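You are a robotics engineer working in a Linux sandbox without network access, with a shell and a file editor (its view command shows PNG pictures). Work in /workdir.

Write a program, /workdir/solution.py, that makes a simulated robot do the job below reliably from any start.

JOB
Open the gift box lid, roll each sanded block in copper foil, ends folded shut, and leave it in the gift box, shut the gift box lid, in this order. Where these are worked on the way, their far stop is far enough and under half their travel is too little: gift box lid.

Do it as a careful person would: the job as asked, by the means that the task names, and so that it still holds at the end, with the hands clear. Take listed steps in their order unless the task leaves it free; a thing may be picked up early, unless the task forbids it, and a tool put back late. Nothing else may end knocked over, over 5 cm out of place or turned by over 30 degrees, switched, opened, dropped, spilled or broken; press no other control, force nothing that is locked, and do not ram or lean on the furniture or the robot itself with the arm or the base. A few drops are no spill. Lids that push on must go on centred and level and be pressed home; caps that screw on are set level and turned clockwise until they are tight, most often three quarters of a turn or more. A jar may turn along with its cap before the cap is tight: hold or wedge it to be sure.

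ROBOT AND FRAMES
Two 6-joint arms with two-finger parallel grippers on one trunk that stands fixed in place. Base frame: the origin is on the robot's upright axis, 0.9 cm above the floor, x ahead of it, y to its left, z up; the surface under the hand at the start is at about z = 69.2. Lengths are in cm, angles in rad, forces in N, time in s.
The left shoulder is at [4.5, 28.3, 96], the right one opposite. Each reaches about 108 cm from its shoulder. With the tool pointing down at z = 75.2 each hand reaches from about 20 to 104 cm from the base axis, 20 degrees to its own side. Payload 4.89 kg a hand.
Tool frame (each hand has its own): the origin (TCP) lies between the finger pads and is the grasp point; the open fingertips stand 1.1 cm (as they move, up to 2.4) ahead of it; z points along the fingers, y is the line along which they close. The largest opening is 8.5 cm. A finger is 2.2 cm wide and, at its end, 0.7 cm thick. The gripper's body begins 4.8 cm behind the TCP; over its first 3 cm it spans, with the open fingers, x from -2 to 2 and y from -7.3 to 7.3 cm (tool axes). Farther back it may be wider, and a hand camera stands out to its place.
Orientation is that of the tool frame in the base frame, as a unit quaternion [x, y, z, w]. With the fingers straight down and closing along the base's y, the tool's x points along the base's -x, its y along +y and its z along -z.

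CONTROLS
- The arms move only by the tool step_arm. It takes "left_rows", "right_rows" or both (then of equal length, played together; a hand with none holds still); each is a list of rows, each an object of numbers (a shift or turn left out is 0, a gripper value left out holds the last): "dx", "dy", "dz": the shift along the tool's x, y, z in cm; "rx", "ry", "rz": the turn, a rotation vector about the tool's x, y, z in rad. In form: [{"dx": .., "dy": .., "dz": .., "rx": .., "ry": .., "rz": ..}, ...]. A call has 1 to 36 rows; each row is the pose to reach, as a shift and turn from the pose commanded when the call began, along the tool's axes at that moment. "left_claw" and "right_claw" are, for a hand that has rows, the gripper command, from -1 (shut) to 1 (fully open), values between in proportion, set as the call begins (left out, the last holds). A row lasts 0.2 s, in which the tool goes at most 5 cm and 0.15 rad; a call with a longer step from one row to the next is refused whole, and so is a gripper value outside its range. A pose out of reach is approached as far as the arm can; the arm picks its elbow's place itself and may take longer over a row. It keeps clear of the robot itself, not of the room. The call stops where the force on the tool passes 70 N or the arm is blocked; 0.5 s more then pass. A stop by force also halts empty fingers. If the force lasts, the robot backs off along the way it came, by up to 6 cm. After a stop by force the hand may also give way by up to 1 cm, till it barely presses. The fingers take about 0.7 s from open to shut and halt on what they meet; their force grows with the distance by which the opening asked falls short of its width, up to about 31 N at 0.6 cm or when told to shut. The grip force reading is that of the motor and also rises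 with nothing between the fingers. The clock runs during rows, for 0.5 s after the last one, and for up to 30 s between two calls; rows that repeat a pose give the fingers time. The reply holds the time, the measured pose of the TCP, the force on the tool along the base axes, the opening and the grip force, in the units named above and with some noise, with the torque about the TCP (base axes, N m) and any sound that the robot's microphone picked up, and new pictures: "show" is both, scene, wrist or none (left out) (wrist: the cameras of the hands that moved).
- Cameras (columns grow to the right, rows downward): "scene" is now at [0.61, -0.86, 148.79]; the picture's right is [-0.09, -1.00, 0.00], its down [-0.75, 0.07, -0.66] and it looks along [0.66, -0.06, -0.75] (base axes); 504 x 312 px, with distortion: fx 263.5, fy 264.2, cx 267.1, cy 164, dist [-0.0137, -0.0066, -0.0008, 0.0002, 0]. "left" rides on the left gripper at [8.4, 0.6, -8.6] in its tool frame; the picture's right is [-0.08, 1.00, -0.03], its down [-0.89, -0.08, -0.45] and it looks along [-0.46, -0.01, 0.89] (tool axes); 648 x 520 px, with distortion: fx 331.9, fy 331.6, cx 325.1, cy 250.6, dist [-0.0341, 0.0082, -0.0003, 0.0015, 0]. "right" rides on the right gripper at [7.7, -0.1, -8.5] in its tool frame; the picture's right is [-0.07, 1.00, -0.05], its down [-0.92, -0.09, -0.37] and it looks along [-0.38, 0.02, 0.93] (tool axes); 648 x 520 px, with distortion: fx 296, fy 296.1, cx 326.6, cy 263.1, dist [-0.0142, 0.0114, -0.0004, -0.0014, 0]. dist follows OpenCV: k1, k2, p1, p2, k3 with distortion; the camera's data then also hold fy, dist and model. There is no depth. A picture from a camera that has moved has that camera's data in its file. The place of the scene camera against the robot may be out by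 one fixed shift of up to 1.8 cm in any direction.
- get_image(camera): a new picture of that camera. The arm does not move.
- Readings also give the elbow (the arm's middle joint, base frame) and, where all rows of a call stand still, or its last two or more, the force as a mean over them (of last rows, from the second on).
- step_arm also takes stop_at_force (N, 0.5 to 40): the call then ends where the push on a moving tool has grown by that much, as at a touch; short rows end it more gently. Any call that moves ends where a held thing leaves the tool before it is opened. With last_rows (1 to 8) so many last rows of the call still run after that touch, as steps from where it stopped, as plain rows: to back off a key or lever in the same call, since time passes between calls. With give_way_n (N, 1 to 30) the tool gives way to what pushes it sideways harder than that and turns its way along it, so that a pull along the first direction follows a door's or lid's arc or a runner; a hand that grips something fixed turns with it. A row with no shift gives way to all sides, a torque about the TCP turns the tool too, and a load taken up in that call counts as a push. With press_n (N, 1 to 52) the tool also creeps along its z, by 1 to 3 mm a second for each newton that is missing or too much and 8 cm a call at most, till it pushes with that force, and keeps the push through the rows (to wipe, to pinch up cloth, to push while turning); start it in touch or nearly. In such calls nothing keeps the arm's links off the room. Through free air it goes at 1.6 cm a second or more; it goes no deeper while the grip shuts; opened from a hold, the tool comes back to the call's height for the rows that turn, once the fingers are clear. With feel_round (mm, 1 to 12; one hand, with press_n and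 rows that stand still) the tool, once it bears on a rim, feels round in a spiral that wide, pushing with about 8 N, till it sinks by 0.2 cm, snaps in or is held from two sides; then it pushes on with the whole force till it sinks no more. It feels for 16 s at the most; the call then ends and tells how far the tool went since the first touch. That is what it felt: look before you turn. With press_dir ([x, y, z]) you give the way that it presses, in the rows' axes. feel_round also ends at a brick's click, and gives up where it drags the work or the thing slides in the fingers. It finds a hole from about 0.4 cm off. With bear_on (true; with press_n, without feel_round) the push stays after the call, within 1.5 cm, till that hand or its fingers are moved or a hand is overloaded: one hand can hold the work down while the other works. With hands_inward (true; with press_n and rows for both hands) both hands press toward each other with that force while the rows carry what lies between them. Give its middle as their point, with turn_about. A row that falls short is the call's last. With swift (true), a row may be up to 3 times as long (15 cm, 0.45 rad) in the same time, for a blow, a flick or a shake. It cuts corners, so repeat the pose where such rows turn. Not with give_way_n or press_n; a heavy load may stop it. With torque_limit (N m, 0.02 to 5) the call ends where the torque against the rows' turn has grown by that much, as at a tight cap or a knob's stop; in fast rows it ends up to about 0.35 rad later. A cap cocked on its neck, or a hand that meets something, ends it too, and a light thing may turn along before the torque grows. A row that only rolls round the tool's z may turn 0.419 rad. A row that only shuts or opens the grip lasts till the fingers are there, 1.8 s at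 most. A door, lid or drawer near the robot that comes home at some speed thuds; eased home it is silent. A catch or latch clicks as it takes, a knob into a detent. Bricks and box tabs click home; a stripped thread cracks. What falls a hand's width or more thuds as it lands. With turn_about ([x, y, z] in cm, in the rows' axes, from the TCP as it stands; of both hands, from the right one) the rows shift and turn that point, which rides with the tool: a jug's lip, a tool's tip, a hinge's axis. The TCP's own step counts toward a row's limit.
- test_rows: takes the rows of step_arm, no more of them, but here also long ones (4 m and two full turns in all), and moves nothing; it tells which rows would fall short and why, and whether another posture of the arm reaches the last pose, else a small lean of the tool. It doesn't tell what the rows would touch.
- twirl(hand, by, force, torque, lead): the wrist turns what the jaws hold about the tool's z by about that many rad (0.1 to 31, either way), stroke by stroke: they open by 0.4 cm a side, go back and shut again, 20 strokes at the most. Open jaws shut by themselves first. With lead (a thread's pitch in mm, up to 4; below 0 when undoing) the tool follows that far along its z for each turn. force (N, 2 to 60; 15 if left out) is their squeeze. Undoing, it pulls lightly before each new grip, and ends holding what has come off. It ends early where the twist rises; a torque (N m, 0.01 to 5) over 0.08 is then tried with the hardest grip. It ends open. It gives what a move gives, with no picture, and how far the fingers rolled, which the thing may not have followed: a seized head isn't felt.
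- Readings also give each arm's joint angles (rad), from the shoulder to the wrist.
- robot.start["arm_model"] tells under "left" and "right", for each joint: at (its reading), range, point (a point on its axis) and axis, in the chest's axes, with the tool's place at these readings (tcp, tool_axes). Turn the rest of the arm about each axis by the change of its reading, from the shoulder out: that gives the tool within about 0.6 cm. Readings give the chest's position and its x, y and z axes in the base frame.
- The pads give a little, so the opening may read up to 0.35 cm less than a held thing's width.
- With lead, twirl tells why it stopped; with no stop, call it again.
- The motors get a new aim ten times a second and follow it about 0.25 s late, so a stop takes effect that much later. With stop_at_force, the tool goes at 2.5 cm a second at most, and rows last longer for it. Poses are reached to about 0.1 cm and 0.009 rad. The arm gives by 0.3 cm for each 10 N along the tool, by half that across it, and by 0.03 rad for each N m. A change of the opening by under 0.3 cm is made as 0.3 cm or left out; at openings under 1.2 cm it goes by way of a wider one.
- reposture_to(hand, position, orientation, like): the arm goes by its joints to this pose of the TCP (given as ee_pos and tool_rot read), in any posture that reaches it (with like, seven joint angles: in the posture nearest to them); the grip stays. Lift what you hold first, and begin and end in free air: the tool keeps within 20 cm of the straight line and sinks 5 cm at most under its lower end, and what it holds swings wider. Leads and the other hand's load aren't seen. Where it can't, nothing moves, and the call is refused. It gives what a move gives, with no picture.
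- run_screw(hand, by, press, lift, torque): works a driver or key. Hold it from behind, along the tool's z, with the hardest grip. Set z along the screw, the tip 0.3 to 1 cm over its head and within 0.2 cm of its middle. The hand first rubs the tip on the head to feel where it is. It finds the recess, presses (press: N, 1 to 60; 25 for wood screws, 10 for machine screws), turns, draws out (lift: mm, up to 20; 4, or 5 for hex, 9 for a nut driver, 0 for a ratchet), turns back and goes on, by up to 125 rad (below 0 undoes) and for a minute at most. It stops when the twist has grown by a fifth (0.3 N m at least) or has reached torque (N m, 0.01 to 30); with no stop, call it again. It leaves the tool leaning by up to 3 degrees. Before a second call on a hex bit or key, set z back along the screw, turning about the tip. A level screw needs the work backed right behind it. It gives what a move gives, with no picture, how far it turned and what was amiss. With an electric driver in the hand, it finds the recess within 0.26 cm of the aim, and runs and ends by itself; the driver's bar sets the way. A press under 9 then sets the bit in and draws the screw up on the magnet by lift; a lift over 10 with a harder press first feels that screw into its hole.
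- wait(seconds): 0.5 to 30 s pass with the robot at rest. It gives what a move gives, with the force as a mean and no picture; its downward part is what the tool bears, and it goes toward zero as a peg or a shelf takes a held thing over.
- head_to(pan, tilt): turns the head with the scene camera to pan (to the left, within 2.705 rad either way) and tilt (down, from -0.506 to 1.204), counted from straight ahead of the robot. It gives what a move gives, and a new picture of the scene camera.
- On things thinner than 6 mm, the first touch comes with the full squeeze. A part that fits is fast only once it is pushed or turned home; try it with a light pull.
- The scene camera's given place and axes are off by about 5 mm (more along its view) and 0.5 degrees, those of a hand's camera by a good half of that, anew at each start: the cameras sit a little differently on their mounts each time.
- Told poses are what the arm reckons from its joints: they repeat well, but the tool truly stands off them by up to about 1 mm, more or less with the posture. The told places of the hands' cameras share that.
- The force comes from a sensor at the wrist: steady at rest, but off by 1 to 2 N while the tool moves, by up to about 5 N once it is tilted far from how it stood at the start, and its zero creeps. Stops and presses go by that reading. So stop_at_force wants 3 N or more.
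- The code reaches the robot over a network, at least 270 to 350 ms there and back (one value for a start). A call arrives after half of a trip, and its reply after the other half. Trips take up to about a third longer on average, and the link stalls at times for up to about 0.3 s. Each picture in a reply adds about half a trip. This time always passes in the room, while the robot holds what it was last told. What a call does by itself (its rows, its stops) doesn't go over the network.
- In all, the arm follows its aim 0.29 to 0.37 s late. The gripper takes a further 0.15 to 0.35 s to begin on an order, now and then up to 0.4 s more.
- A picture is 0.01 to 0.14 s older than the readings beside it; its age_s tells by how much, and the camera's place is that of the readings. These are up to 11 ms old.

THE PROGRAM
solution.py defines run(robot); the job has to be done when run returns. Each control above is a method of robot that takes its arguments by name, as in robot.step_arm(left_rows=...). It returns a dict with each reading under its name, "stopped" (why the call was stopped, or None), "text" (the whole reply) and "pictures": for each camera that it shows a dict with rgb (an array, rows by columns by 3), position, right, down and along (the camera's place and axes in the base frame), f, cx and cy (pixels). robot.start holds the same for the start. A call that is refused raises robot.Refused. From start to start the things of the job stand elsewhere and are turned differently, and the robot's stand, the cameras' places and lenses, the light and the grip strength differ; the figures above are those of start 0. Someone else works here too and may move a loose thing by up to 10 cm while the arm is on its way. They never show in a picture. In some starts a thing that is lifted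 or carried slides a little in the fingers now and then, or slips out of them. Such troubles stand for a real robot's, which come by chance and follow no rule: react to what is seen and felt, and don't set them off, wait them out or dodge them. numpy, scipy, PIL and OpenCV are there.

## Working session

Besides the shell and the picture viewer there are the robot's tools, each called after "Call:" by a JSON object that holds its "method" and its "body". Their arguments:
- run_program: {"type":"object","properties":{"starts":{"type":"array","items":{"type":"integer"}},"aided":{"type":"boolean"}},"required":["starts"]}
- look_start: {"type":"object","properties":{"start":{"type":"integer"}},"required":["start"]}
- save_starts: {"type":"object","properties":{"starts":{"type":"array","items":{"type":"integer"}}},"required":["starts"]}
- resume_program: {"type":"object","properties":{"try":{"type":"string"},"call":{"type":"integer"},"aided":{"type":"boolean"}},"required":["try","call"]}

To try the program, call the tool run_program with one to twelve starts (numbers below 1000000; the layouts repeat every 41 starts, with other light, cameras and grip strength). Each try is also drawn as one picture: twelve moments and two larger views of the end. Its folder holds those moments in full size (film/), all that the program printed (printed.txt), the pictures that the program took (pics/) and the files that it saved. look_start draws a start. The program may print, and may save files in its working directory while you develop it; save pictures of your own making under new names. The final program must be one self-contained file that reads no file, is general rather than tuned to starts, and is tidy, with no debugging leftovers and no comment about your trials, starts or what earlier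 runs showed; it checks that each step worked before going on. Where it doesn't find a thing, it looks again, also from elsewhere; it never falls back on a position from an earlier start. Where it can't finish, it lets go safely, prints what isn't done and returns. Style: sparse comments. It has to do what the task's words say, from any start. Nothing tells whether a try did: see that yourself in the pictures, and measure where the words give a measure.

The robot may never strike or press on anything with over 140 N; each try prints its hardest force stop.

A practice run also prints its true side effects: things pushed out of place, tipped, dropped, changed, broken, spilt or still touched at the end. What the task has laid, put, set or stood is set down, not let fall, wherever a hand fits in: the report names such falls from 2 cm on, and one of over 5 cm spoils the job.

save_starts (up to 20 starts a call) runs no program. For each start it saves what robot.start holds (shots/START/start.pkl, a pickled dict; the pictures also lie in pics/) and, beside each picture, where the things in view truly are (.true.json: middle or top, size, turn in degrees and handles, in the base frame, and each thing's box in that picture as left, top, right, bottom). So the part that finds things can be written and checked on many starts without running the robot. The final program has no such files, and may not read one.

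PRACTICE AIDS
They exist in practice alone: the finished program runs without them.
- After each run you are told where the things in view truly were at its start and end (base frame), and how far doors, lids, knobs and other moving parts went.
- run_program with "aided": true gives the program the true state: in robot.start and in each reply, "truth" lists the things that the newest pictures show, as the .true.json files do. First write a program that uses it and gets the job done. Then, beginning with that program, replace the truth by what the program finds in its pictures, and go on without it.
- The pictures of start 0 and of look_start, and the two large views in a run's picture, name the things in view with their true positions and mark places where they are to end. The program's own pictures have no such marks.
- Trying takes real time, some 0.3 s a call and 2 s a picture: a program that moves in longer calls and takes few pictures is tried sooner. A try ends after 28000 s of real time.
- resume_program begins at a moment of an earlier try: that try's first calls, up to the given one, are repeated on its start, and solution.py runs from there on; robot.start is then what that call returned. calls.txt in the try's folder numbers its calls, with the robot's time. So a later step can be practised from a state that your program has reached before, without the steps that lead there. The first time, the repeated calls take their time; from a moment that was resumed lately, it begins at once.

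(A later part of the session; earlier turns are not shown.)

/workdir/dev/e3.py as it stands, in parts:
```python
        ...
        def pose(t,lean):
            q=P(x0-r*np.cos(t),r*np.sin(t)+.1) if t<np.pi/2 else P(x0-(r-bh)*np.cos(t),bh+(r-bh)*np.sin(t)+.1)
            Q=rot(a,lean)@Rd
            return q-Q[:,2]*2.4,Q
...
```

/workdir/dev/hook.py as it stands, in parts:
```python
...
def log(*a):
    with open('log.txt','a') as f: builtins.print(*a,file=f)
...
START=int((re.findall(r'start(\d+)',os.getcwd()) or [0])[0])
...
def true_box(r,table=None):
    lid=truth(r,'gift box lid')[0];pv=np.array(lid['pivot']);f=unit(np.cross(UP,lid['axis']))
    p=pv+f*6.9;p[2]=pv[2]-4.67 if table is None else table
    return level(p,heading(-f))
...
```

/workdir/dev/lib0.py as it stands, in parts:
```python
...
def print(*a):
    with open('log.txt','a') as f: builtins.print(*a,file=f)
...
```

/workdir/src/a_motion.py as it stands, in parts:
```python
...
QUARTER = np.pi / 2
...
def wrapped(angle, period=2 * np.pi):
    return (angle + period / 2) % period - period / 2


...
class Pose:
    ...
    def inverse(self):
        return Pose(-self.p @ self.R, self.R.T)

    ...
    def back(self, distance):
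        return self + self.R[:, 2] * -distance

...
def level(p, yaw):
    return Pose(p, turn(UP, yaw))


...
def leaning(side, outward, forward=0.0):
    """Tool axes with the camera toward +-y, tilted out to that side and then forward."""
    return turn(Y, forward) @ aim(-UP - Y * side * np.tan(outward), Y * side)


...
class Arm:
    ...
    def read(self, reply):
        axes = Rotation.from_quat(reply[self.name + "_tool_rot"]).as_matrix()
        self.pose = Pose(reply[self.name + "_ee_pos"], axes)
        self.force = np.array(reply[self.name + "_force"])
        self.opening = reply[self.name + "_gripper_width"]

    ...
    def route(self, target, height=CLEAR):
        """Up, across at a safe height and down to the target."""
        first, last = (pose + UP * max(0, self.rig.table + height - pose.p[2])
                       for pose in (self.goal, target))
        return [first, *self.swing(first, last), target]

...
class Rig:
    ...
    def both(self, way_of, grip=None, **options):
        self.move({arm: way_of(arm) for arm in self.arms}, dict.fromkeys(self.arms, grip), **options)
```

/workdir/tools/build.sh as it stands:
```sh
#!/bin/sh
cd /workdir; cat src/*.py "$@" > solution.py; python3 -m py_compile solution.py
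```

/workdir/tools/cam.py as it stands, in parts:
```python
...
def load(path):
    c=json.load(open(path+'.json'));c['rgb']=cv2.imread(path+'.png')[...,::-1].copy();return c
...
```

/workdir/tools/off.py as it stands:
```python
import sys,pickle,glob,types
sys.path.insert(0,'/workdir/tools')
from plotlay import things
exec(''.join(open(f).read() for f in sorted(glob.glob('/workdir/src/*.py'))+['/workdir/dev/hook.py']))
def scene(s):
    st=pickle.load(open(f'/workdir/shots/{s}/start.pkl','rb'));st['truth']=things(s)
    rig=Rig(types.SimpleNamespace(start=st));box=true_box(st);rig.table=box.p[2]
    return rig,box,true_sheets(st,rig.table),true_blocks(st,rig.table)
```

```bash
cd /workdir && cat dev/f4.py dev/e31.py dev/e29.py; cat runs/051_start12/log.txt | cut -c1-220
```

```text
def flap(robot,L,R,x0,r,k,top,over,off):
    F=truth(robot.start,'copper foil sheet')[0];B=truth(robot.start,'sanded block')[0]
    c=np.array(F['own_corners']);u=unit(c[3]-c[0]);a=np.cross(UP,u);e=(c[0]+c[1])/2
    Rd=frame_x(-UP,a);bl,bw,bh=B['size']
    z0=e[2]-.26;e[2]=z0
    y=np.radians(B['yaw']);ba=np.array([np.cos(y),np.sin(y),0]);bc=np.array(B['centre']);bc[2]=z0
    Rb=frame_x(-UP,ba*np.sign(-ba[0]))
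    L.travel(bc+UP*10,Rb,[(bc+UP*2.8,None)],grip=4.5)
    L.grip(0)
    D=x0+bw/2
    L.go(bc+UP*8);L.travel(e+u*D+UP*8,Rd,[(e+u*D+UP*2.9,None)])
    L.grip(4)
    P=lambda x,z,s=0:e+u*x+UP*z+a*s
    hw=1.1;Q=frame_x(-UP,-u)
    L.go(P(D,6));L.travel(P(-hw-.6,6),Q)
    L.go(P(-hw-.6,tip(8.5)+.6),grip=8.5,v=1.5)
    L.go(P(-hw-.6,tip(8.5)-.5),v=.1,stop_at_force=3)
    e[2]=L.mp[2]-tip(8.5);print('table',e[2])
    T=lambda x,z:(P(x-hw,z+tip(8.5)),None)
    L.path([T(-.6,.02),T(.4,.02)],v=.4);e+=u*.4
    Qa=frame_x(-UP+a*.5-u*.25,-a);k_=Qa.T@-UP;pa=P(15,0)-Qa@[1.1*np.sign(k_[0]),.5*np.sign(k_[1]),tip(0)]
    R.travel(pa+UP*6-a*6,Qa,[(pa+UP*.5,None)],grip=0);R.go(pa-UP*.6,v=.15,stop_at_force=5)
    arc=[(.2+k*t+r*(1-np.cos(t)),r*np.sin(t)+.02) for t in np.linspace(0,top,16)]
    if over: x,z=arc[-1];arc+=[(x+(x0+over-x)*np.sin(s),bh+.5+(z-bh-.5)*np.cos(s)) for s in np.linspace(0,np.pi/2,8)[1:]]
    L.path([T(*p) for p in arc],v=.7)
    x,z=arc[-1]
    L.path([T(x-2,z+1.2),T(x-2,7)],v=1)
    R.path([(pa+UP*2,None),(pa+UP*12-a*14,None)],v=2)
    xc=x0+bw/2;w=8.
    L.travel(P(xc,9,off),Rd,[(P(xc,tip(bw)+.3,off),None)],grip=w)
    L.grip(0)
    return P(xc,0),u,a,(bl,bw,bh)
def seer(robot,O,t,c):
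    def see(H,tag):
        r=robot.get_image(camera=H.side);SN[0]+=1
        cv2.imwrite(f's{SN[0]:02d}_{tag}.png',r['pictures'][H.side]['rgb'][...,::-1])
        b=min(truth(r,'sanded block') or [{'centre':O+UP}],key=lambda x:np.linalg.norm(x['centre']-O))
        f=min(truth(r,'copper foil sheet'),key=lambda x:np.linalg.norm(x['centre']-O))
        M=np.array([t,UP,c]);bc=np.array(b['centre'])
        print('SEE',tag,'block',np.round(M@(bc-O),1),'corners',*[np.round(M@(p-bc),1) for p in f['own_corners']],'w',H.w)
    return see
def roll(robot,A,B,O,t,a,size,span,high,see):
    bl,w,h=size;q=np.pi/4;out={A:a,B:-a}
    def G(H,C,b,w,h,back=0,side=0):
        z=rot(a,b)@-UP
        return C-z*(tip(w)-h/2+.6+back)+out[H]*(span+side),frame_x(z,out[H])
    H,K=A,B
    for n in range(5):
        C0=O+UP*(h/2+.35);C1=O+t*1.2+UP*(3.4 if n<high else 2.5)
        way=[]
        if n:
            if n<=high: way+=[G(H,C,b,w,h) for b in np.linspace(-q,0,7)[1:]]+[G(H,C0+(C-C0)*s,0,w,h) for s in(.6,.25,0)]
            else: way+=[G(H,C0+(C-C0)*np.sin(-2*b),b,w,h) for b in np.linspace(-q,0,7)[1:]]
            way+=way[-1:]
        if n==4:
            H.path(way);break
        C=C1
        way+=[G(H,C0+(C-C0)*np.sin(2*b),b,w,h) for b in np.linspace(0,q,7)[1:]]
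        wk=K.dense([G(K,C+UP*2,0,h,w,5,14),G(K,C,-q,h,w,5,12)]);wk+=wk[-1:]*(len(way)-len(wk))
        wk+=[G(K,C,-q,h,w,*x) for x in((5,8),(5,4),(5,1),(4.5,0),(3.5,0),(2.3,0),(1.1,0),(0,0))]
        both(H,K,way,wk,**{K.side+'_claw':(h+2)/4.25-1})
        K.grip(0)
        H.path([G(H,C,q,w,h,*x) for x in[(0,0)]*4+[(1,0),(2.5,0),(5,0),(6,4),(6,8),(6,12)]],grip=w+1.3,v=4.5)
        see(K,f'Q{n}')
        H,K,w,h=K,H,h,w
    H.grip(w+1.5);H.go(*G(H,C0,0,w,h,9,-2));see(H,'end')
def run(robot):
    V=variant(robot)
    fl=[(3.3,1.9,.25,1.9,0),(5.,4.1,.25,1.6,2.3),(4.2,3.2,.25,1.7,1.6)][V%3]
    span=[1.6,2.6][V//3%2];high=[2,0][V//6]
    A=Arm(robot,'left');B=Arm(robot,'right')
    O,u,a,size=flap(robot,A,B,*fl,span)
    see=seer(robot,O,u,a);see(A,'A0')
    roll(robot,A,B,O,u,a,size,span,high,see)
def run(robot):
    V=variant(robot)
    A=Arm(robot,'left');B=Arm(robot,'right')
    P,u,a,Rd,xc,size=pinch_up(robot,A,B)
    O,t,c,ob=turn_and_roll(robot,A,B,P,u,a,xc,size,4,*[(2,0),(3,0),(2,1)][V//3])
    bl,w,h=size;O=P(8,0,0)
    def hold(d,s,lean,cam,back=0):
        z=-UP*np.cos(lean)-d*np.sin(lean)
        return O+d*s+UP*(.25+1.1*np.sin(lean))-z*(tip(w)+back),frame_x(z,cam)
    A.go(A.p+t*8+UP*5)
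    B.go(O-t*ob+UP*(.8+tip(w)),frame_x(-UP,-t),w=.14)
    B.grip(w+1.6);B.go(*hold(-t,0,.3,-t,10));snap(robot,'right','rolled')
    H,K,d=B,A,t
    B.path([hold(-d,0,.6,-d,4),hold(-d,0,.6,-d)],v=2,grip=w+3);B.grip(0)
    for i in range(2):
        M=(2*V+(i+V//3)%2)%6
        E=O+d*bl/2;sg=np.cross(d,c)[2]
        Qp=frame_x(-UP,c);F=lambda x,z:(E+d*x+UP*(tip(0)+z),Qp)
        def press():
            K.travel(*F(2.6,6),grip=0);K.path([F(2.6,h+.5)]+[F(.5+2.1*np.cos(b),h+.3-2.05*np.sin(b)) for b in np.linspace(0,1.35,6)]+[F(.95,.12)]*2+[F(1.6,1),F(2,6)],v=1)
        def pinch(tw):
            p=E+d*2.2+UP*(tip(0)+.05)
            K.travel(p+UP*6,frame_x(-UP,d),[(p+UP*4,None)]*2+[(p-UP*.9,None)],grip=7.5,v=2);K.go(p,grip=3,v=.25);K.grip(0)
            if tw: K.path([(E+d*(1.1+1.1*np.cos(b)+.1*b)+c*1.2*np.sin(b)+UP*(tip(0)+.15),rot(UP,sg*b)@frame_x(-UP,d)) for b in np.linspace(0,tw,13)[1:]])
            print('WIDTH f',K.f);K.go(K.p+d*.3,grip=.8 if tw else 2);K.go(K.p+UP*7,v=1.5)
        if M==0: press()
        if M==1: press();pinch(1.6)
        if M==2: pinch(0);press()
        if M==3: pinch(1.6);press()
        if M==4: pinch(1.6);K.travel(*F(4,6),[F(4,.15)],grip=0);K.path([F(.85,.15)]*2+[F(3,.15),F(3,6)],v=.8)
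        if M==5:
            press();p0=H.p;H.go(p0+UP*3.2-d*0);K.path([F(2.6,4.2),F(1.5,2.2),F(1.4,.8),F(3,1),F(4,8)],v=.8)
            H.path([(p0+UP*1.8+d*.6,None),(p0+UP*.7+d*2,None),(p0+UP*.1+d*3.5,None)],v=.7);O=O+d*3.5;E=E+d*3.5
        watch(K,E+UP,d,dist=6,elev=.4,grip=8.5);snap(robot,K.side,f'M{M}')
        if i==0:
            K.travel(*hold(d,3.5,.6,d,6),[hold(d,3.5,.6,d)],grip=w+2.5);H.grip(w+1.6);H.go(*hold(-d,1,.6,-d,8));K.grip(0)
            H,K,d=K,H,-d
PLAN [72.84  9.66 70.43] -0.11065722117389566 [72.84  9.66 70.43] 0.0
1 [4] squeeze L17 p[74.21 23.24 79.46] f[0 0 0] w0.0 R17 p[71.14 -3.88 79.39] f[1 1 -0] w0.0 lid -0.0 pv[79.7, 8.9, 75.1]
2 [8] squeeze L9 p[74 21.28 75.51] f[1 16 0] w0.0 R9 p[71.47 -1.93 75.39] f[-1 -15 1] w0.0 lid -0.0 pv[79.8, 8.9, 75.1]
3 [10] carry_box L9 p[72.75 21.35 75.49] f[-0 15 -0] w0.0 R9 p[72.71 -1.99 75.4 ] f[1 -15 -0] w0.0 lid -0.0 pv[79.9, 9.7, 75.1]
4 [13] let_go L8 p[72.62 23.32 82.46] f[0 -1 -0] w0.0 R8 p[72.59 -4.02 82.4 ] f[2 1 -1] w0.0 lid -0.0 pv[79.8, 9.6, 75.1]
5 [18] cmp L15 p[58.86 29.67 92.43] f[0 0 0] w0.0 R15 p[58.82 -10.29 92.43] f[0 0 0] w0.0 lid -0.0 pv[79.8, 9.6, 75.1]
6 [0] snap lid -0.0 pv[79.8, 9.6, 75.1]
BOX carried [ 0.06 -0.06  0.  ] 0.0 -0.0
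7 [23] squeeze L18 p[69.44 23.29 78.75] f[-0 -3 1] w0.0 R18 p[69.35 -4.1 78.64] f[-1 4 -1] w0.0 lid -0.0 pv[79.8, 9.6, 75.1]
8 [26] squeeze L9 p[69.4 21.26 74.75] f[-1 11 1] w0.0 R9 p[69.4 -2.08 74.7 ] f[-2 -12 -0] w0.0 lid -0.0 pv[79.8, 9.6, 75.1]
9 [31] open_lid L18 p[80.07 22.08 79.76] f[-1 14 2] w0.0 R18 p[80.08 -2.92 79.76] f[5 -15 -2] w0.0 lid -0.0 pv[81.2, 9.6, 70.3]
10 [34] let_go L8 p[80.01 24.07 86.64] f[-0 1 0] w0.0 R8 p[79.95 -4.93 86.64] f[5 -2 -5] w0.0 lid 0.0 pv[81.2, 9.6, 70.3]
11 [38] undo_catch L14 p[77.99 22.71 90.17] f[0 -0 0] w0.0 R14 p[77.1 2.57 90.32] f[0 2 -1] w0.0 lid 0.0 pv[81.2, 9.6, 70.3]
12 [40] undo_catch L4 p[77.97 15.66 86.91] f[0 -0 0] w0.0 R4 p[77.13 9.58 87.09] f[0 3 -2] w0.0 lid 0.0 pv[81.2, 9.6, 70.3]
13 [44] undo_catch R14 p[77.12 9.58 86.07] f[0 3 1] w0.0 lid 0.0 pv[81.2, 9.6, 70.3] stopped in row 13 (right hand): the force on the tool changed by as much as was asked; the commanded pose now 
14 [46] undo_catch R8 p[77.07 9.55 85.85] f[-3 1 49] w0.0 lid -0.0 pv[81.2, 9.6, 70.3]
15 [50] undo_catch L14 p[77.84 15.71 86.04] f[-0 -0 1] w0.0 lid -0.0 pv[81.2, 9.6, 70.3] stopped in row 12 (left hand): the force on the tool changed by as much as was asked; the commanded pose now l
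16 [54] undo_catch L14 p[79.68 15.64 86.3 ] f[-28 2 13] w0.0 lid 2.3 pv[81.3, 9.6, 70.3]
17 [56] undo_catch L4 p[80.29 15.58 86.21] f[-25 2 11] w0.0 lid 2.9 pv[82.0, 9.4, 70.3]
18 [58] undo_catch L4 p[80.77 15.54 86.2 ] f[-30 1 12] w0.0 lid 2.9 pv[82.3, 9.3, 70.3]
19 [61] undo_catch L6 p[79.54 15.71 86.09] f[-1 -1 2] w0.0 lid 8.0 pv[82.3, 9.3, 70.4]
20 [62] undo_catch L1 p[79.54 15.68 89.97] f[-0 -0 -0] w0.0 lid 8.0 pv[82.3, 9.3, 70.4]
21 [65] undo_catch R8 p[77.05 9.56 88.5 ] f[1 2 -2] w0.0 lid 11.2 pv[82.2, 9.2, 70.4]
22 [68] undo_catch L2 p[79.54 22.73 90.03] f[0 -1 0] w0.0 R2 p[77.05 2.56 88.51] f[1 3 -1] w0.0 lid 11.2 pv[82.2, 9.2, 70.4]
23 [72] squeeze L15 p[80.15 24.03 83.43] f[0 0 0] w0.0 R15 p[80.01 -4.93 83.61] f[5 -2 -4] w0.0 lid 11.2 pv[82.2, 9.2, 70.4]
24 [75] squeeze L9 p[80.13 22.16 79.54] f[0 16 0] w0.0 R9 p[80.16 -3 79.66] f[6 -17 -4] w0.0 lid 11.2 pv[82.3, 9.3, 70.4]
25 [80] open_lid L16 p[81.43 22.14 80.83] f[-1 15 0] w0.0 R16 p[81.47 -3.01 80.87] f[5 -16 -4] w0.0 lid 97.8 pv[83.8, 9.3, 71.7]
26 [85] open_lid L20 p[69.4 21.27 74.54] f[-1 12 0] w0.0 R20 p[69.45 -2.09 74.99] f[-0 -10 4] w0.0 lid 175.0 pv[79.8, 9.6, 75.7]
27 [88] let_go L8 p[69.45 23.24 81.56] f[-1 -3 1] w0.0 R8 p[69.36 -4.14 81.72] f[-2 4 -2] w0.0 lid 175.0 pv[79.8, 9.7, 75.1]
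28 [92] cmp L19 p[58.99 29.6 92.32] f[0 -1 0] w0.0 R19 p[58.96 -10.42 92.43] f[0 0 0] w0.0 lid 175.0 pv[79.8, 9.7, 75.1]
29 [0] snap lid 175.0 pv[79.8, 9.7, 75.1]
BOX opened [0.   0.03 0.  ] 0.01 175.0
30 [98] lower_lid L19 p[86.01 25.39 73.27] f[-0 -0 1] w0.0 R19 p[76.02 -5.99 83.8 ] f[4 0 -3] w0.0 lid 175.0 pv[79.8, 9.7, 75.1]
31 [105] lower_lid L27 p[79.02 20.31 83.87] f[0 -0 -0] w0.0 R27 p[68.98 -1.02 77.51] f[4 0 -3] w0.0 lid 170.2 pv[75.8, 7.3, 78.8]
32 [108] lower_lid L10 p[79.04 26.56 88.87] f[-0 -1 -0] w0.0 R10 p[69.06 -7.27 82.47] f[4 1 -3] w0.0 lid 175.0 pv[75.6, 9.0, 75.1]
33 [113] cmp L19 p[59.04 29.62 92.32] f[0 0 0] w0.0 R19 p[58.94 -10.41 92.4 ] f[0 -0 -0] w0.0 lid 175.0 pv[75.6, 9.0, 75.1]
34 [0] snap lid 175.0 pv[75.6, 9.0, 75.1]
BOX lowered [-4.05 -2.1   0.  ] 0.211 175.0
35 [117] press_lid L13 p[63.79 6.29 80.27] f[0 0 0] w0.0 lid 175.0 pv[75.6, 9.0, 75.1]
36 [122] press_lid L19 p[63.79 6.3 78.09] f[0 -0 0] w0.0 lid 175.0 pv[75.6, 9.0, 75.1]
37 [125] press_lid L8 p[63.8 6.27 84.06] f[0 -0 -0] w0.0 lid 175.0 pv[75.6, 9.0, 75.1]
TROUBLE the lid is not on the box
```

```bash
cd /workdir && cat dev/lib0.py; sed -n 1,60p dev/e22.py; cat tools/film.py tools/cols.py
```

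```text
import numpy as np, cv2, json, time
from scipy.spatial.transform import Rotation as Rot, Slerp
import builtins
def print(*a):
    with open('log.txt','a') as f: builtins.print(*a,file=f)
UP=np.array([0,0,1.])
def unit(v):
    v=np.asarray(v,float); return v/np.linalg.norm(v)
def frame(z,y):
    z=unit(z); y=np.asarray(y,float); y=unit(y-z*(y@z)); return np.column_stack([np.cross(y,z),y,z])
def frame_x(z,x):
    z=unit(z); x=np.asarray(x,float); x=unit(x-z*(x@z)); return np.column_stack([x,np.cross(z,x),z])
def rot(axis,a): return Rot.from_rotvec(unit(axis)*a).as_matrix()
FLIP=np.diag([-1.,-1,1])
def rodr(k,a):
    K=np.array([[0,-k[2],k[1]],[k[2],0,-k[0]],[-k[1],k[0],0]]); return np.eye(3)+np.sin(a)*K+(1-np.cos(a))*K@K
class Chain:
    def __init__(s,start,side):
        m=start['arm_model'][side]; k=[0,1,3,4,5,6]; s.k=k
        C=np.array(start['chest axes'],float).T; o=np.array(start['chest position'],float)
        s.q0=np.array(m['at'])[k]; s.lim=np.array(m['range'])[k]
        s.pt=np.array(m['point'])[k]@C.T+o; s.ax=np.array([unit(C@v) for v in np.array(m['axis'])[k]])
        s.p0=C@np.array(m['tcp'])+o; s.R0=C@Rot.from_matrix(np.array(m['tool_axes']).T).as_matrix()
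    def fk(s,q):
        R=np.eye(3);t=np.zeros(3);P=[];A=[]
        for i in range(6):
            P.append(R@s.pt[i]+t);A.append(R@s.ax[i])
            Q=rodr(s.ax[i],q[i]-s.q0[i]); t=t+R@(s.pt[i]-Q@s.pt[i]); R=R@Q
        return R@s.p0+t,R@s.R0,np.array(P),np.array(A)
    def ik(s,p,R,q):
        q=np.array(q,float)
        for _ in range(60):
            p1,R1,P,A=s.fk(q); e=np.r_[(p-p1)/30,Rot.from_matrix(R@R1.T).as_rotvec()]
            if e@e<1e-7:
                q[5]=(q[5]+np.pi)%(2*np.pi)-np.pi
                return q
            J=np.vstack([np.cross(A,p1-P).T/30,A.T])
            d=J.T@np.linalg.solve(J@J.T+1e-3*np.eye(6),e); q+=d*min(1,.5/np.abs(d).max())
        return None
    def margin(s,q): return -1 if q is None else min((q-s.lim[:,0]).min(),(s.lim[:,1]-q).min())
class Arm:
    def __init__(s,robot,side):
        s.robot=robot; s.side=side; s.ch=Chain(robot.start if 'arm_model' in robot.start else START0,side); s.take(robot.start); s.sync()
    def take(s,r):
        s.r=r; s.mp=np.array(r[s.side+'_ee_pos'],float); s.mR=Rot.from_quat(r[s.side+'_tool_rot']).as_matrix()
        s.q=np.array(r[s.side+'_joint angles'])[s.ch.k]; s.f=np.array(r[s.side+'_force']); s.w=r[s.side+'_gripper_width']
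    def sync(s): s.p=s.mp.copy(); s.R=s.mR.copy()
    def rows(s,poses):
        out=[]
        for p,R in poses:
            d=s.R.T@(p-s.p); w=Rot.from_matrix(s.R.T@R).as_rotvec()
            out.append(dict(zip(('dx','dy','dz','rx','ry','rz'),map(float,(*d,*w)))))
        return out
    def dense(s,way,v=4.,w=.14):
        p0,R0=s.p,s.R; out=[]
        for p,R in way:
            p=p0 if p is None else np.asarray(p,float); R=R0 if R is None else R
            rv=Rot.from_matrix(R0.T@R).as_rotvec()
            n=max(1,int(np.ceil(max(np.linalg.norm(p-p0)/v,np.linalg.norm(rv)/w))))
            out+=[(p0+(p-p0)*k/n,R0@Rot.from_rotvec(rv*k/n).as_matrix()) for k in range(1,n+1)]
            p0,R0=p,R
        return out
    def path(s,way,v=4.,w=.14,grip=None,tag='',**kw):
        poses=s.dense(way,v,w)
        while poses:
            part,poses=poses[:36],poses[36:]
            a={s.side+'_rows':s.rows(part)}
            if grip is not None: a[s.side+'_claw']=float(np.clip(grip/4.25-1,-1,1))
            k=dict(kw)
            if poses: k.pop('show',None)
            r=s.robot.step_arm(**a,**k); s.take(r)
            if r['stopped'] or 'press_n' in kw or 'give_way_n' in kw or 'out of reach' in r['text']: s.sync(); print('   TEXT',[l for l in r['text'].split('\n') if not l.startswith(('left','right','chest','head','time'))])
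            else: s.p,s.R=part[-1]
            print(f"[{r['time_s']:.1f}] {s.side} {tag} p={s.mp} err={np.round(s.mp-part[-1][0],2)} f={s.f} w={s.w} gf={r[s.side+'_grip_force']} stop={(r['stopped'] or '')[:90]}", [l for l in r['text'].split('\n') if 'sound' in l.lower() or 'heard' in l.lower()] or '')
            if r['stopped'] or 'out of reach' in r['text']: break
        return r
    def go(s,p=None,R=None,**kw): return s.path([(p,R)],**kw)
    def travel(s,p,R,then=(),**kw):
        q1=s.ch.ik(np.asarray(p,float),R,s.q)
        if s.ch.margin(q1)<0: print('NO IK',p,q1); return s.path([(p,R),*then],**kw)
        n=int(max(np.abs(q1-s.q).max()/.3,1))+1
        way=[(s.p+(np.asarray(p)-s.p)*k/n,s.ch.fk(s.q+(q1-s.q)*k/n)[1]) for k in range(1,n)]
        return s.path(way+[(p,R),*then],**kw)
    def grip(s,w,**kw): return s.path([(None,None)],grip=w,**kw)
def truth(r,name,key='centre'):
    T=r['truth']
    if isinstance(T,dict): T=T.get('things',T)
    out=[]
    for t in T:
        if t['name']==name and key in t and all(t[key]!=o[key] for o in out): out.append(t)
    return out
def tip(w): return -3.3+np.sqrt(5.749**2-(w/2-.55)**2)
def watch(A,target,frm,dist=9,elev=.6,**kw):
    d=unit(np.array([*unit(frm[:2])*np.cos(elev),np.sin(elev)]))
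    R=frame_x(-d,UP)
    return A.travel(np.array(target)+d*dist-R[:,0]*0,R,**kw)
SN=[0]
def snap(robot,cam,tag=''):
    r=robot.get_image(camera=cam); SN[0]+=1
    cv2.imwrite(f's{SN[0]:02d}_{tag}.png',r['pictures'][cam]['rgb'][...,::-1])
    if 'truth' in r:
        for t in r['truth']:
            if 'foil' in t['name'] and t.get('lies_open',0)<2 or 'block' in t['name']: print('     ',SN[0],{k:v for k,v in t.items() if k not in('name','corners','size')})
    return r

def variant(robot): return int(__import__('re').findall(r'start(\d+)',__import__('os').getcwd())[0])//41
def both(L,R,wl,wr,**kw):
    n=max(len(wl),len(wr));wl=wl+[wl[-1]]*(n-len(wl));wr=wr+[wr[-1]]*(n-len(wr))
    for i in range(0,n,36):
        a,b=wl[i:i+36],wr[i:i+36]
        r=L.robot.step_arm(**{L.side+'_rows':L.rows(a),R.side+'_rows':R.rows(b)},**kw)
        for A,w in((L,a),(R,b)):
            A.take(r)
            if r['stopped'] or 'out of reach' in r['text']: A.sync();print('   TEXT',[l for l in r['text'].split('\n') if not l.startswith(('left','right','chest','head','time'))])
            else: A.p,A.R=w[-1]
            print(f"[{r['time_s']:.1f}] both {A.side} p={A.mp} err={np.round(A.mp-w[-1][0],2)} f={A.f} w={A.w} stop={(r['stopped'] or '')[:90]}")
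        if r['stopped']: break
    return r
def run(robot):
    V=variant(robot)
    L=Arm(robot,'left');R=Arm(robot,'right')
    def state(r):
        lid=truth(r,'gift box lid')[0]
        pv=np.array(lid['pivot']);ax=unit(lid['axis']);f=np.cross(UP,ax)
        return pv,f,np.cross(f,UP),lid['now']
    pv,f,a,_=state(robot.start);z0=pv[2]-4.67
    P=lambda x,z,s=0:pv*[1,1,0]+f*x+a*s+UP*(z0+z)
    M=np.array([f,a,UP]);ax=np.cross(f,UP)
    def rep(A,tag=''):
        lid=(truth(A.r,'gift box lid') or [None])[0]
        if lid: print('LIFT',tag,lid['now'],np.round(M@(lid['handles'][0]-P(0,0)),1),np.round(M@(lid['pivot']-P(0,0)),1),round(float(lid['axis']@f),2),np.round(M@A.r['left_force'],1),np.round(M@A.r['right_force'],1),[l[:120] for l in A.r['text'].split('\n') if not l.startswith(('left','right','chest','head','time')) or 'reach' in l])
        return lid['now'] if lid else 0
    def T(phi,x,z,s):
        E=P(.2,0,s);return E+rot(ax,phi)@(P(x,z,s)-E)+f*phi*7+UP*np.sin(2*phi)*.6
    def side(sg,phi,gap,up=0):
        Q=rot(ax,phi-.72)@frame_x(-UP-a*sg*np.tan(.3+.38*phi),a*sg)
        return T(phi,9,2.8,sg*(9.92+gap))+UP*up-Q@[-1.1,0,tip(0)],Q
    def two(way,**kw): return both(L,R,L.dense([side(1,*w) for w in way],kw.get('v',1)),R.dense([side(-1,*w) for w in way],kw.pop('v',1)),**kw)
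    L.travel(*side(1,0,2,8),grip=0);R.travel(*side(-1,0,2,8),grip=0)
    sq=-.5
    two([(0,2),(0,.6)],v=2);two([(0,sq)],v=.3);rep(L,'squeeze')
    top=1.56
    for ps in np.linspace(0,top,21).reshape(3,7): two([(p,sq) for p in ps],v=1.5);rep(L,'tilt')
    two([(top,.6)],v=.3);two([(top,2),(top,2,6)],v=2);rep(L,'stands')
    sg=-1 if P(-4,0)[1]<0 else 1
    H,K=(R,L) if sg<0 else (L,R)
    Qh=frame_x(-UP-f*.1,a*sg)
    hook=lambda z,x=13.62:T(top,x,z,6.1*sg)-Qh@[0,.5*np.sign(Qh[:,1]@-f),tip(0)]
    H.travel(hook(1.8,17),Qh,[(hook(1.8,14.3),Qh)],v=3)
    Q=frame_x(-UP-f*.6+a*sg*.55,-a*sg);k=Q.T@-UP;c=np.array([1.1*np.sign(k[0]),.5*np.sign(k[1]),tip(0)])
    B=T(top,13.5,1.5,0)-Q@c
    K.travel(B+UP*4-a*6*sg,Q,[(B+UP*.7,Q)],v=3)
    K.go(B-UP*1,v=.2,stop_at_force=4);rep(K,'touch');dz=K.mp[2]-B[2];print('LIFT dz',dz)
    if dz<-.7: return
    K.path([(None,None)]*6,press_n=45,bear_on=True,press_dir=list(map(float,K.R.T@-UP)));rep(K,'press')
    H.go(hook(1.8)+UP*(dz+.12),v=.3);rep(H,'down')
    for k in range(0,24):
        H.go(hook(3.2+.12*k)+UP*(dz+.12),v=.3)
        if rep(H,'pull')>2: break
    snap(robot,H.side,'e')
    H.path([(H.p+f*1,None),(H.p+f+UP*3,None)],v=.7)
    K.go(K.mp+UP*3,v=.5);rep(K,'free')
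    H.travel(*side(sg,top,2,6));K.travel(*side(-sg,top,2,6))
    two([(top,2),(top,.6)],v=2);two([(top,sq)],v=.3);rep(L,'squeeze')
    for ps in np.linspace(top,0,21).reshape(3,7): two([(p,sq) for p in ps],v=1.5);rep(L,'lower')
    two([(0,.6)],v=.3);two([(0,2),(0,2,6)],v=2);rep(L,'flat')
import cv2,glob,numpy as np,sys
# film.py rundir i0 i1 x0 y0 x1 y1 scale
d=sys.argv[1];i0,i1,x0,y0,x1,y1=map(int,sys.argv[2:8]);sc=float(sys.argv[8])
o=[]
for f in sorted(glob.glob(d+'/film/*.png'))[i0:i1]:
    y=cv2.resize(cv2.imread(f)[y0:y1,x0:x1],None,fx=sc,fy=sc,interpolation=cv2.INTER_CUBIC);cv2.putText(y,f.split('/')[-1][3:-4],(3,12),0,.45,(0,255,0));o.append(y)
cv2.imwrite('/tmp/m.png',np.hstack(o))
import sys,cv2,numpy as np,glob,re
# cols.py run scale crop... : one column per start, one row per snap (crop per row, last repeats)
R=sorted(glob.glob(f'/workdir/runs/{int(sys.argv[1]):03d}_*'),key=lambda d:int(d.split('start')[-1]));wd=int(sys.argv[2]);C=[list(map(int,c.split(','))) for c in sys.argv[3:]]
n=max(len(glob.glob(d+'/s[0-9]*.png')) for d in R);cols=[]
for d in R:
    F=sorted(glob.glob(d+'/s[0-9]*.png'));o=[]
    for i in range(n):
        c=C[min(i,len(C)-1)];sz=(wd,int(wd*(c[3]-c[1])/(c[2]-c[0])))
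        if i>=len(F): o.append(np.zeros((sz[1],sz[0],3),'uint8'));continue
        y=cv2.resize((255*(cv2.imread(F[i])[c[1]:c[3],c[0]:c[2]]/255.)**.65).astype('uint8'),sz,interpolation=cv2.INTER_AREA)
        cv2.putText(y,d.split('start')[-1]+' '+F[i].split('/')[-1][4:-4],(3,12),0,.45,(255,0,0));o.append(y)
    cols.append(np.vstack(o))
cv2.imwrite('/tmp/m.png',np.hstack(cols))
```

```bash
cd /workdir && for d in $(grep -l "LIFT pull" runs/*/log.txt | tail -3); do echo $d; grep -B1 "LIFT pull" $d | grep -v "^--" | sed 's/ w=.*//; s/\] \[/][/g' | paste - - | cut -c1-170 | tail -14; done; grep undo_catch runs/051_start35/log.txt | cut -c1-130
```

```text
runs/034_start20/log.txt
[40.4] left  p=[68.99 12.31 85.76] err=[-0.39 -0.09  0.07] f=[-11.7  -2.2   3.8]	LIFT pull 0.1 [ 6.8 -0.  13.7][ 6.5  0.1 -0.1] 0.0 [11.9 -0.7  3.8][-3.4  2.3 44.6][]
[41.7] left  p=[69.12 12.33 85.8 ] err=[-0.38 -0.09  0.11] f=[-13.7  -0.1   4.3]	LIFT pull 0.3 [ 6.7 -0.  13.7][ 6.5  0.1 -0.1] 0.0 [13.6  1.7  4.3][-5.6  2.5 44.9][]
[42.9] left  p=[69.34 12.35 85.81] err=[-0.28 -0.08  0.12] f=[-10.2  -1.9   3. ]	LIFT pull 2.7 [ 6.2  0.  13.7][ 6.5  0.1 -0.1] 0.0 [10.4 -0.6  3. ][-1.5  1.9 45.2][]
runs/034_start24/log.txt
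[41.6] right  p=[55.3  -6.33 85.1 ] err=[-0.31  0.18  0.09] f=[-11.7   4.1   2.4]	LIFT pull 0.1 [ 6.7  0.1 13.7][ 6.5  0.1 -0.1] -0.0 [-1.9 -1.6 43. ][12.3 -1.5  2.4][]
[42.9] right  p=[55.37 -6.39 85.12] err=[-0.35  0.18  0.11] f=[-13.3   4.6   2.5]	LIFT pull 0.1 [ 6.7  0.1 13.7][ 6.5  0.1 -0.1] -0.0 [-4.1 -1.9 43.1][14.  -1.7  2.5][]
[44.2] right  p=[55.42 -6.41 85.12] err=[-0.41  0.21  0.11] f=[-14.6   5.2   2.6]	LIFT pull 0.1 [ 6.6  0.1 13.7][ 6.5  0.1 -0.1] -0.0 [-5.4 -1.7 42.9][15.4 -1.7  2.6][]
[45.4] right  p=[55.49 -6.43 85.12] err=[-0.45  0.24  0.11] f=[-13.8   8.1   2. ]	LIFT pull 0.2 [ 6.6  0.1 13.7][ 6.5  0.1 -0.1] -0.0 [-6.3 -2.2 43. ][16.   1.2  2. ][]
[46.6] right  p=[55.58 -6.47 85.14] err=[-0.46  0.25  0.12] f=[-15.8   6.8   3.5]	LIFT pull 0.4 [ 6.5  0.1 13.7][ 6.5  0.1 -0.1] -0.0 [-7.5 -2.  43.1][17.2 -0.8  3.5][]
[47.8] right  p=[55.76 -6.56 85.15] err=[-0.39  0.22  0.13] f=[-13.3   5.3   4.7]	LIFT pull 2.7 [ 6.   0.1 13.7][ 6.4  0.1 -0.1] 0.01 [-2.7 -1.6 43.8][14.3 -1.1  4.7][]
runs/034_start35/log.txt
[39.1] left  p=[51.74 10.44 86.46] err=[-0.37  0.01 -0.  ] f=[-10.4   0.4   2.1]	LIFT pull 0.1 [ 6.8  0.1 13.7][ 6.4  0.1 -0.1] 0.01 [10.4 -0.1  2.1][ 0.2 -1.9 43.7][]
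[40.4] left  p=[51.79 10.44 86.47] err=[-0.44  0.01  0.01] f=[-12.9   1.5   2.4]	LIFT pull 0.1 [ 6.7  0.1 13.7][ 6.4  0.1 -0.1] 0.01 [13.   0.9  2.4][-1.9 -3.7 45.5][]
[41.6] left  p=[51.86 10.47 86.5 ] err=[-0.49  0.05  0.04] f=[-14.7   1.    2.5]	LIFT pull 0.2 [ 6.6  0.1 13.7][ 6.4  0.1 -0.1] 0.01 [14.7  0.3  2.5][-3.7 -3.3 45.8][]
[42.8] left  p=[51.94 10.44 86.53] err=[-0.53  0.03  0.07] f=[-14.7   1.1   2.5]	LIFT pull 0.4 [ 6.6  0.1 13.7][ 6.3  0.1 -0.1] 0.01 [14.7  0.4  2.5][-3.9 -2.8 45.3][]
[44.1] left  p=[52.14 10.43 86.55] err=[-0.45  0.02  0.08] f=[-12.4   1.9   4.3]	LIFT pull 2.7 [ 6.1  0.1 13.7][ 6.3  0.1 -0.1] 0.01 [12.5  1.3  4.3][-0.5 -2.5 44.9][]
11 [38] undo_catch L14 p[56.44 18.14 90.47] f[0 -0 1] w0.0 R14 p[59.09 -1.84 90.66] f[-0 -0 4] w0.0 lid 0.0 pv[62.0, 5.8, 70.6]
12 [40] undo_catch L4 p[57.62 11.2 87.2 ] f[-0 -0 0] w0.0 R4 p[57.9 5.06 87.34] f[-1 -1 3] w0.0 lid 0.0 pv[62.0, 5.8, 70.6]
13 [43] undo_catch R14 p[57.91 5.04 86.37] f[-0 -0 5] w0.0 lid 0.0 pv[62.0, 5.8, 70.6] stopped in row 13 (right hand): the force o
14 [46] undo_catch R8 p[57.88 5.01 86.19] f[-4 -1 50] w0.0 lid -0.0 pv[62.0, 5.8, 70.6]
15 [50] undo_catch L14 p[57.56 11.23 86.31] f[-1 -0 2] w0.0 lid 0.0 pv[62.0, 5.8, 70.6] stopped in row 11 (left hand): the force o
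16 [54] undo_catch L14 p[59.26 11.52 86.55] f[-28 -3 14] w0.0 lid 2.2 pv[62.0, 5.8, 70.6]
17 [56] undo_catch L4 p[59.73 11.59 86.59] f[-34 -4 17] w0.0 lid 2.3 pv[62.0, 5.8, 70.6]
18 [58] undo_catch L4 p[60.6 11.7 86.46] f[-23 -4 12] w0.0 lid 2.7 pv[63.4, 5.9, 70.6]
19 [61] undo_catch L6 p[59.16 11.45 86.39] f[0 0 1] w0.0 lid 14.0 pv[63.3, 5.8, 70.7]
20 [62] undo_catch L1 p[59.17 11.51 90.34] f[-0 -0 -0] w0.0 lid 13.5 pv[63.3, 5.8, 70.7]
21 [65] undo_catch R8 p[57.86 5.05 89.69] f[-1 -1 3] w0.0 lid 114.4 pv[63.8, 5.8, 72.1]
22 [67] undo_catch L2 p[58.08 18.45 90.33] f[0 -0 0] w0.0 R2 p[59.05 -1.89 89.67] f[-1 1 3] w0.0 lid 114.4 pv[63.8, 5.8, 72.1]
```

```bash
cd /workdir && cat > /tmp/t2.py <<'E'
exec(open('/workdir/tools/off.py').read())
f=lambda P:f"({P.p[0]:.0f},{P.p[1]:.0f},{np.degrees(P.yaw):.0f})"
for s in range(41):
    rig,box,sh,bl=scene(s)
    print(s,'S',*[f(t.pose) for t in sh],'B',*[f(level(t.pose.p,wrapped(t.pose.yaw,np.pi))) for t in bl],'X',f(box))
E
python3 /tmp/t2.py; python3 - <<'E'
import pickle
st=pickle.load(open('/workdir/shots/0/start.pkl','rb'))
print(st.keys())
E
```

```text
0 S (57,9,-8) (54,-14,-8) B (73,22,-74) (78,-16,22) X (76,5,-24)
1 S (55,16,-6) (53,-7,-6) B (68,28,70) (80,-20,-64) X (79,1,137)
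2 S (51,24,12) (56,1,12) B (65,43,-1) (72,-9,-86) X (71,21,5)
3 S (61,5,2) (62,-18,2) B (74,14,-19) (74,-26,-1) X (87,-10,151)
4 S (58,11,2) (58,-12,2) B (71,23,19) (74,-19,62) X (87,4,-47)
5 S (64,31,9) (68,8,9) B (91,49,-60) (83,-5,-3) X (91,21,-85)
6 S (69,16,-34) (57,-4,-34) B (92,20,53) (56,-24,84) X (80,-9,126)
7 S (63,16,-0) (63,-7,-1) B (80,22,-70) (82,-19,-83) X (86,-3,-56)
8 S (55,22,3) (56,-1,3) B (71,32,8) (82,-13,-20) X (82,12,-147)
9 S (54,22,11) (58,-1,10) B (54,36,87) (78,-4,-56) X (76,20,22)
10 S (47,27,14) (53,5,14) B (73,31,-79) (70,-7,-51) X (72,16,-25)
11 S (56,-3,54) (75,-17,54) B (49,16,-22) (100,-5,62) X (80,18,-126)
12 S (51,19,8) (54,-4,8) B (58,39,-69) (76,-12,-73) X (73,10,-6)
13 S (75,14,-35) (62,-5,-35) B (85,23,56) (75,-28,-80) X (84,-10,-124)
14 S (58,5,-11) (53,-18,-11) B (81,14,-26) (69,-34,-19) X (75,-16,-23)
15 S (53,7,-6) (50,-16,-7) B (77,10,73) (68,-27,50) X (76,-12,18)
16 S (35,13,7) (38,-10,6) B (49,22,-25) (57,-17,-15) X (61,4,-33)
17 S (62,15,-5) (60,-8,-5) B (80,33,51) (76,-12,71) X (84,4,131)
18 S (66,15,-10) (62,-7,-10) B (84,17,62) (73,-23,-33) X (81,-0,-9)
19 S (61,17,8) (64,-6,8) B (87,22,73) (82,-15,82) X (85,4,-155)
20 S (49,21,2) (50,-2,2) B (56,36,76) (66,-14,-90) X (72,7,7)
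21 S (68,11,-2) (67,-12,-2) B (84,23,33) (92,-23,2) X (88,5,166)
22 S (57,15,8) (60,-8,8) B (68,18,10) (76,-3,-66) X (82,16,8)
23 S (54,11,-1) (54,-12,-1) B (70,23,-61) (74,-19,-48) X (77,1,-52)
24 S (42,15,-9) (38,-7,-10) B (61,23,12) (57,-24,-52) X (60,-2,-26)
25 S (61,15,9) (65,-7,9) B (70,34,-27) (84,-16,28) X (84,9,66)
26 S (59,28,-11) (55,5,-11) B (77,36,-59) (74,-12,-49) X (85,18,-5)
27 S (55,19,5) (56,-4,4) B (59,37,-79) (58,-20,70) X (79,11,-91)
28 S (66,9,-5) (64,-13,-5) B (74,25,63) (84,-20,5) X (89,-3,100)
29 S (68,-9,-13) (63,-31,-13) B (73,9,-89) (85,-46,39) X (93,-26,54)
30 S (67,8,-5) (65,-15,-5) B (83,23,82) (83,-24,42) X (89,9,74)
31 S (53,11,2) (54,-12,2) B (70,17,42) (74,-19,8) X (76,-2,63)
32 S (63,16,8) (67,-7,8) B (75,34,-44) (84,-14,70) X (83,8,10)
33 S (57,8,-14) (52,-15,-14) B (82,7,-36) (69,-33,53) X (77,-19,-160)
34 S (67,5,-2) (66,-18,-2) B (79,21,-57) (83,-16,75) X (87,-7,82)
35 S (33,14,9) (36,-8,9) B (47,30,50) (50,-18,-78) X (54,4,-3)
36 S (51,11,1) (52,-12,1) B (60,28,64) (74,-25,-58) X (75,7,-25)
37 S (57,23,11) (62,1,11) B (72,42,-76) (77,-11,-16) X (91,23,150)
38 S (65,7,-1) (65,-16,-1) B (60,22,-54) (83,-19,-78) X (88,-2,-167)
39 S (63,17,-4) (61,-6,-4) B (78,31,-4) (88,-9,81) X (85,8,-53)
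40 S (54,28,11) (58,5,10) B (76,34,-67) (79,-6,64) X (78,13,-10)
dict_keys(['stopped', 'text', 'time_s', 'left_ee_pos', 'left_tool_rot', 'left_force', 'left_ft_torque', 'left_gripper_width', 'left_grip_force', 'left_joint angles', 'left_elbow', 'right_ee_pos', 'right_tool_rot', 'right_force', 'right_ft_torque', 'right_gripper_width', 'right_grip_force', 'right_joint angles', 'right_elbow', 'chest position', 'chest axes', 'head pan, tilt', 'pictures', 'arm_model'])
```

```bash
cd /workdir && python3 - <<'E'
import cv2,numpy as np,glob
o=[]
for s in (4,6,11,16,29,35):
    f=glob.glob(f'shots/{s}/pics/*scene.png')[0];y=cv2.imread(f);cv2.putText(y,str(s),(5,20),0,.7,(0,255,0),2);o.append(y)
cv2.imwrite('/tmp/m.png',np.vstack([np.hstack(o[:3]),np.hstack(o[3:])]))
E
```

```text
(no output)
```

View /tmp/m.png

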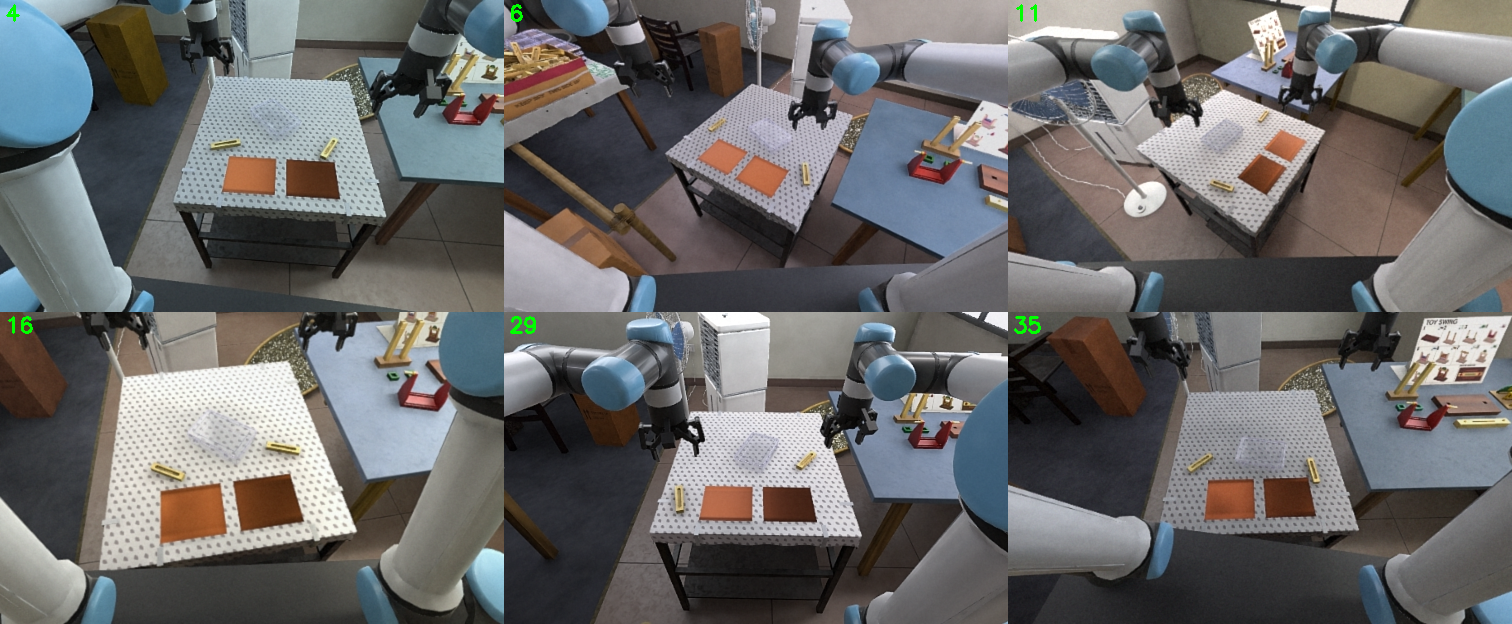

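```bash
cd /workdir
cat > dev/t_reach.py <<'E'
def run(robot):
    rig=Rig(robot);rig.table=true_box(robot.start).p[2];V=START//41
    rig.both(lambda a:a.route(Pose((52,a.side*16,rig.table+14),leaning(a.side,0))))
    first=True
    def test(F):
        nonlocal first
        call={}
        for a in rig.arms:
            G=lambda b,s:F*Pose((0,a.side*s,3),leaning(a.side,0,b*a.side)).back(1.8)
            q=QUARTER/2
            own=[a.goal.inverse()*p for p in (G(0,14),G(q,14),G(q,2.6),G(q,14),G(0,14),G(-q,14),G(-q,2.6))]
            call[a.name+'_rows']=[dict(zip(("dx","dy","dz","rx","ry","rz"),map(float,[*p.p,*Rotation.from_matrix(p.R).as_rotvec()]))) for p in own]
        try: t=robot.test_rows(**call)['text']
        except robot.Refused as e: t='REF '+str(e)
        return t
    yaw=[0,-.6,.95,.25,-.25][V]
    for y in(0,14,30,-14):
        for x in(28,33,38,43,50,62,72):
            log(yaw,x,y,test(level((x,y,rig.table),yaw)).replace('\n',' | '))
E
tools/build.sh dev/hook.py dev/t_reach.py
```

```text
(no output)
```

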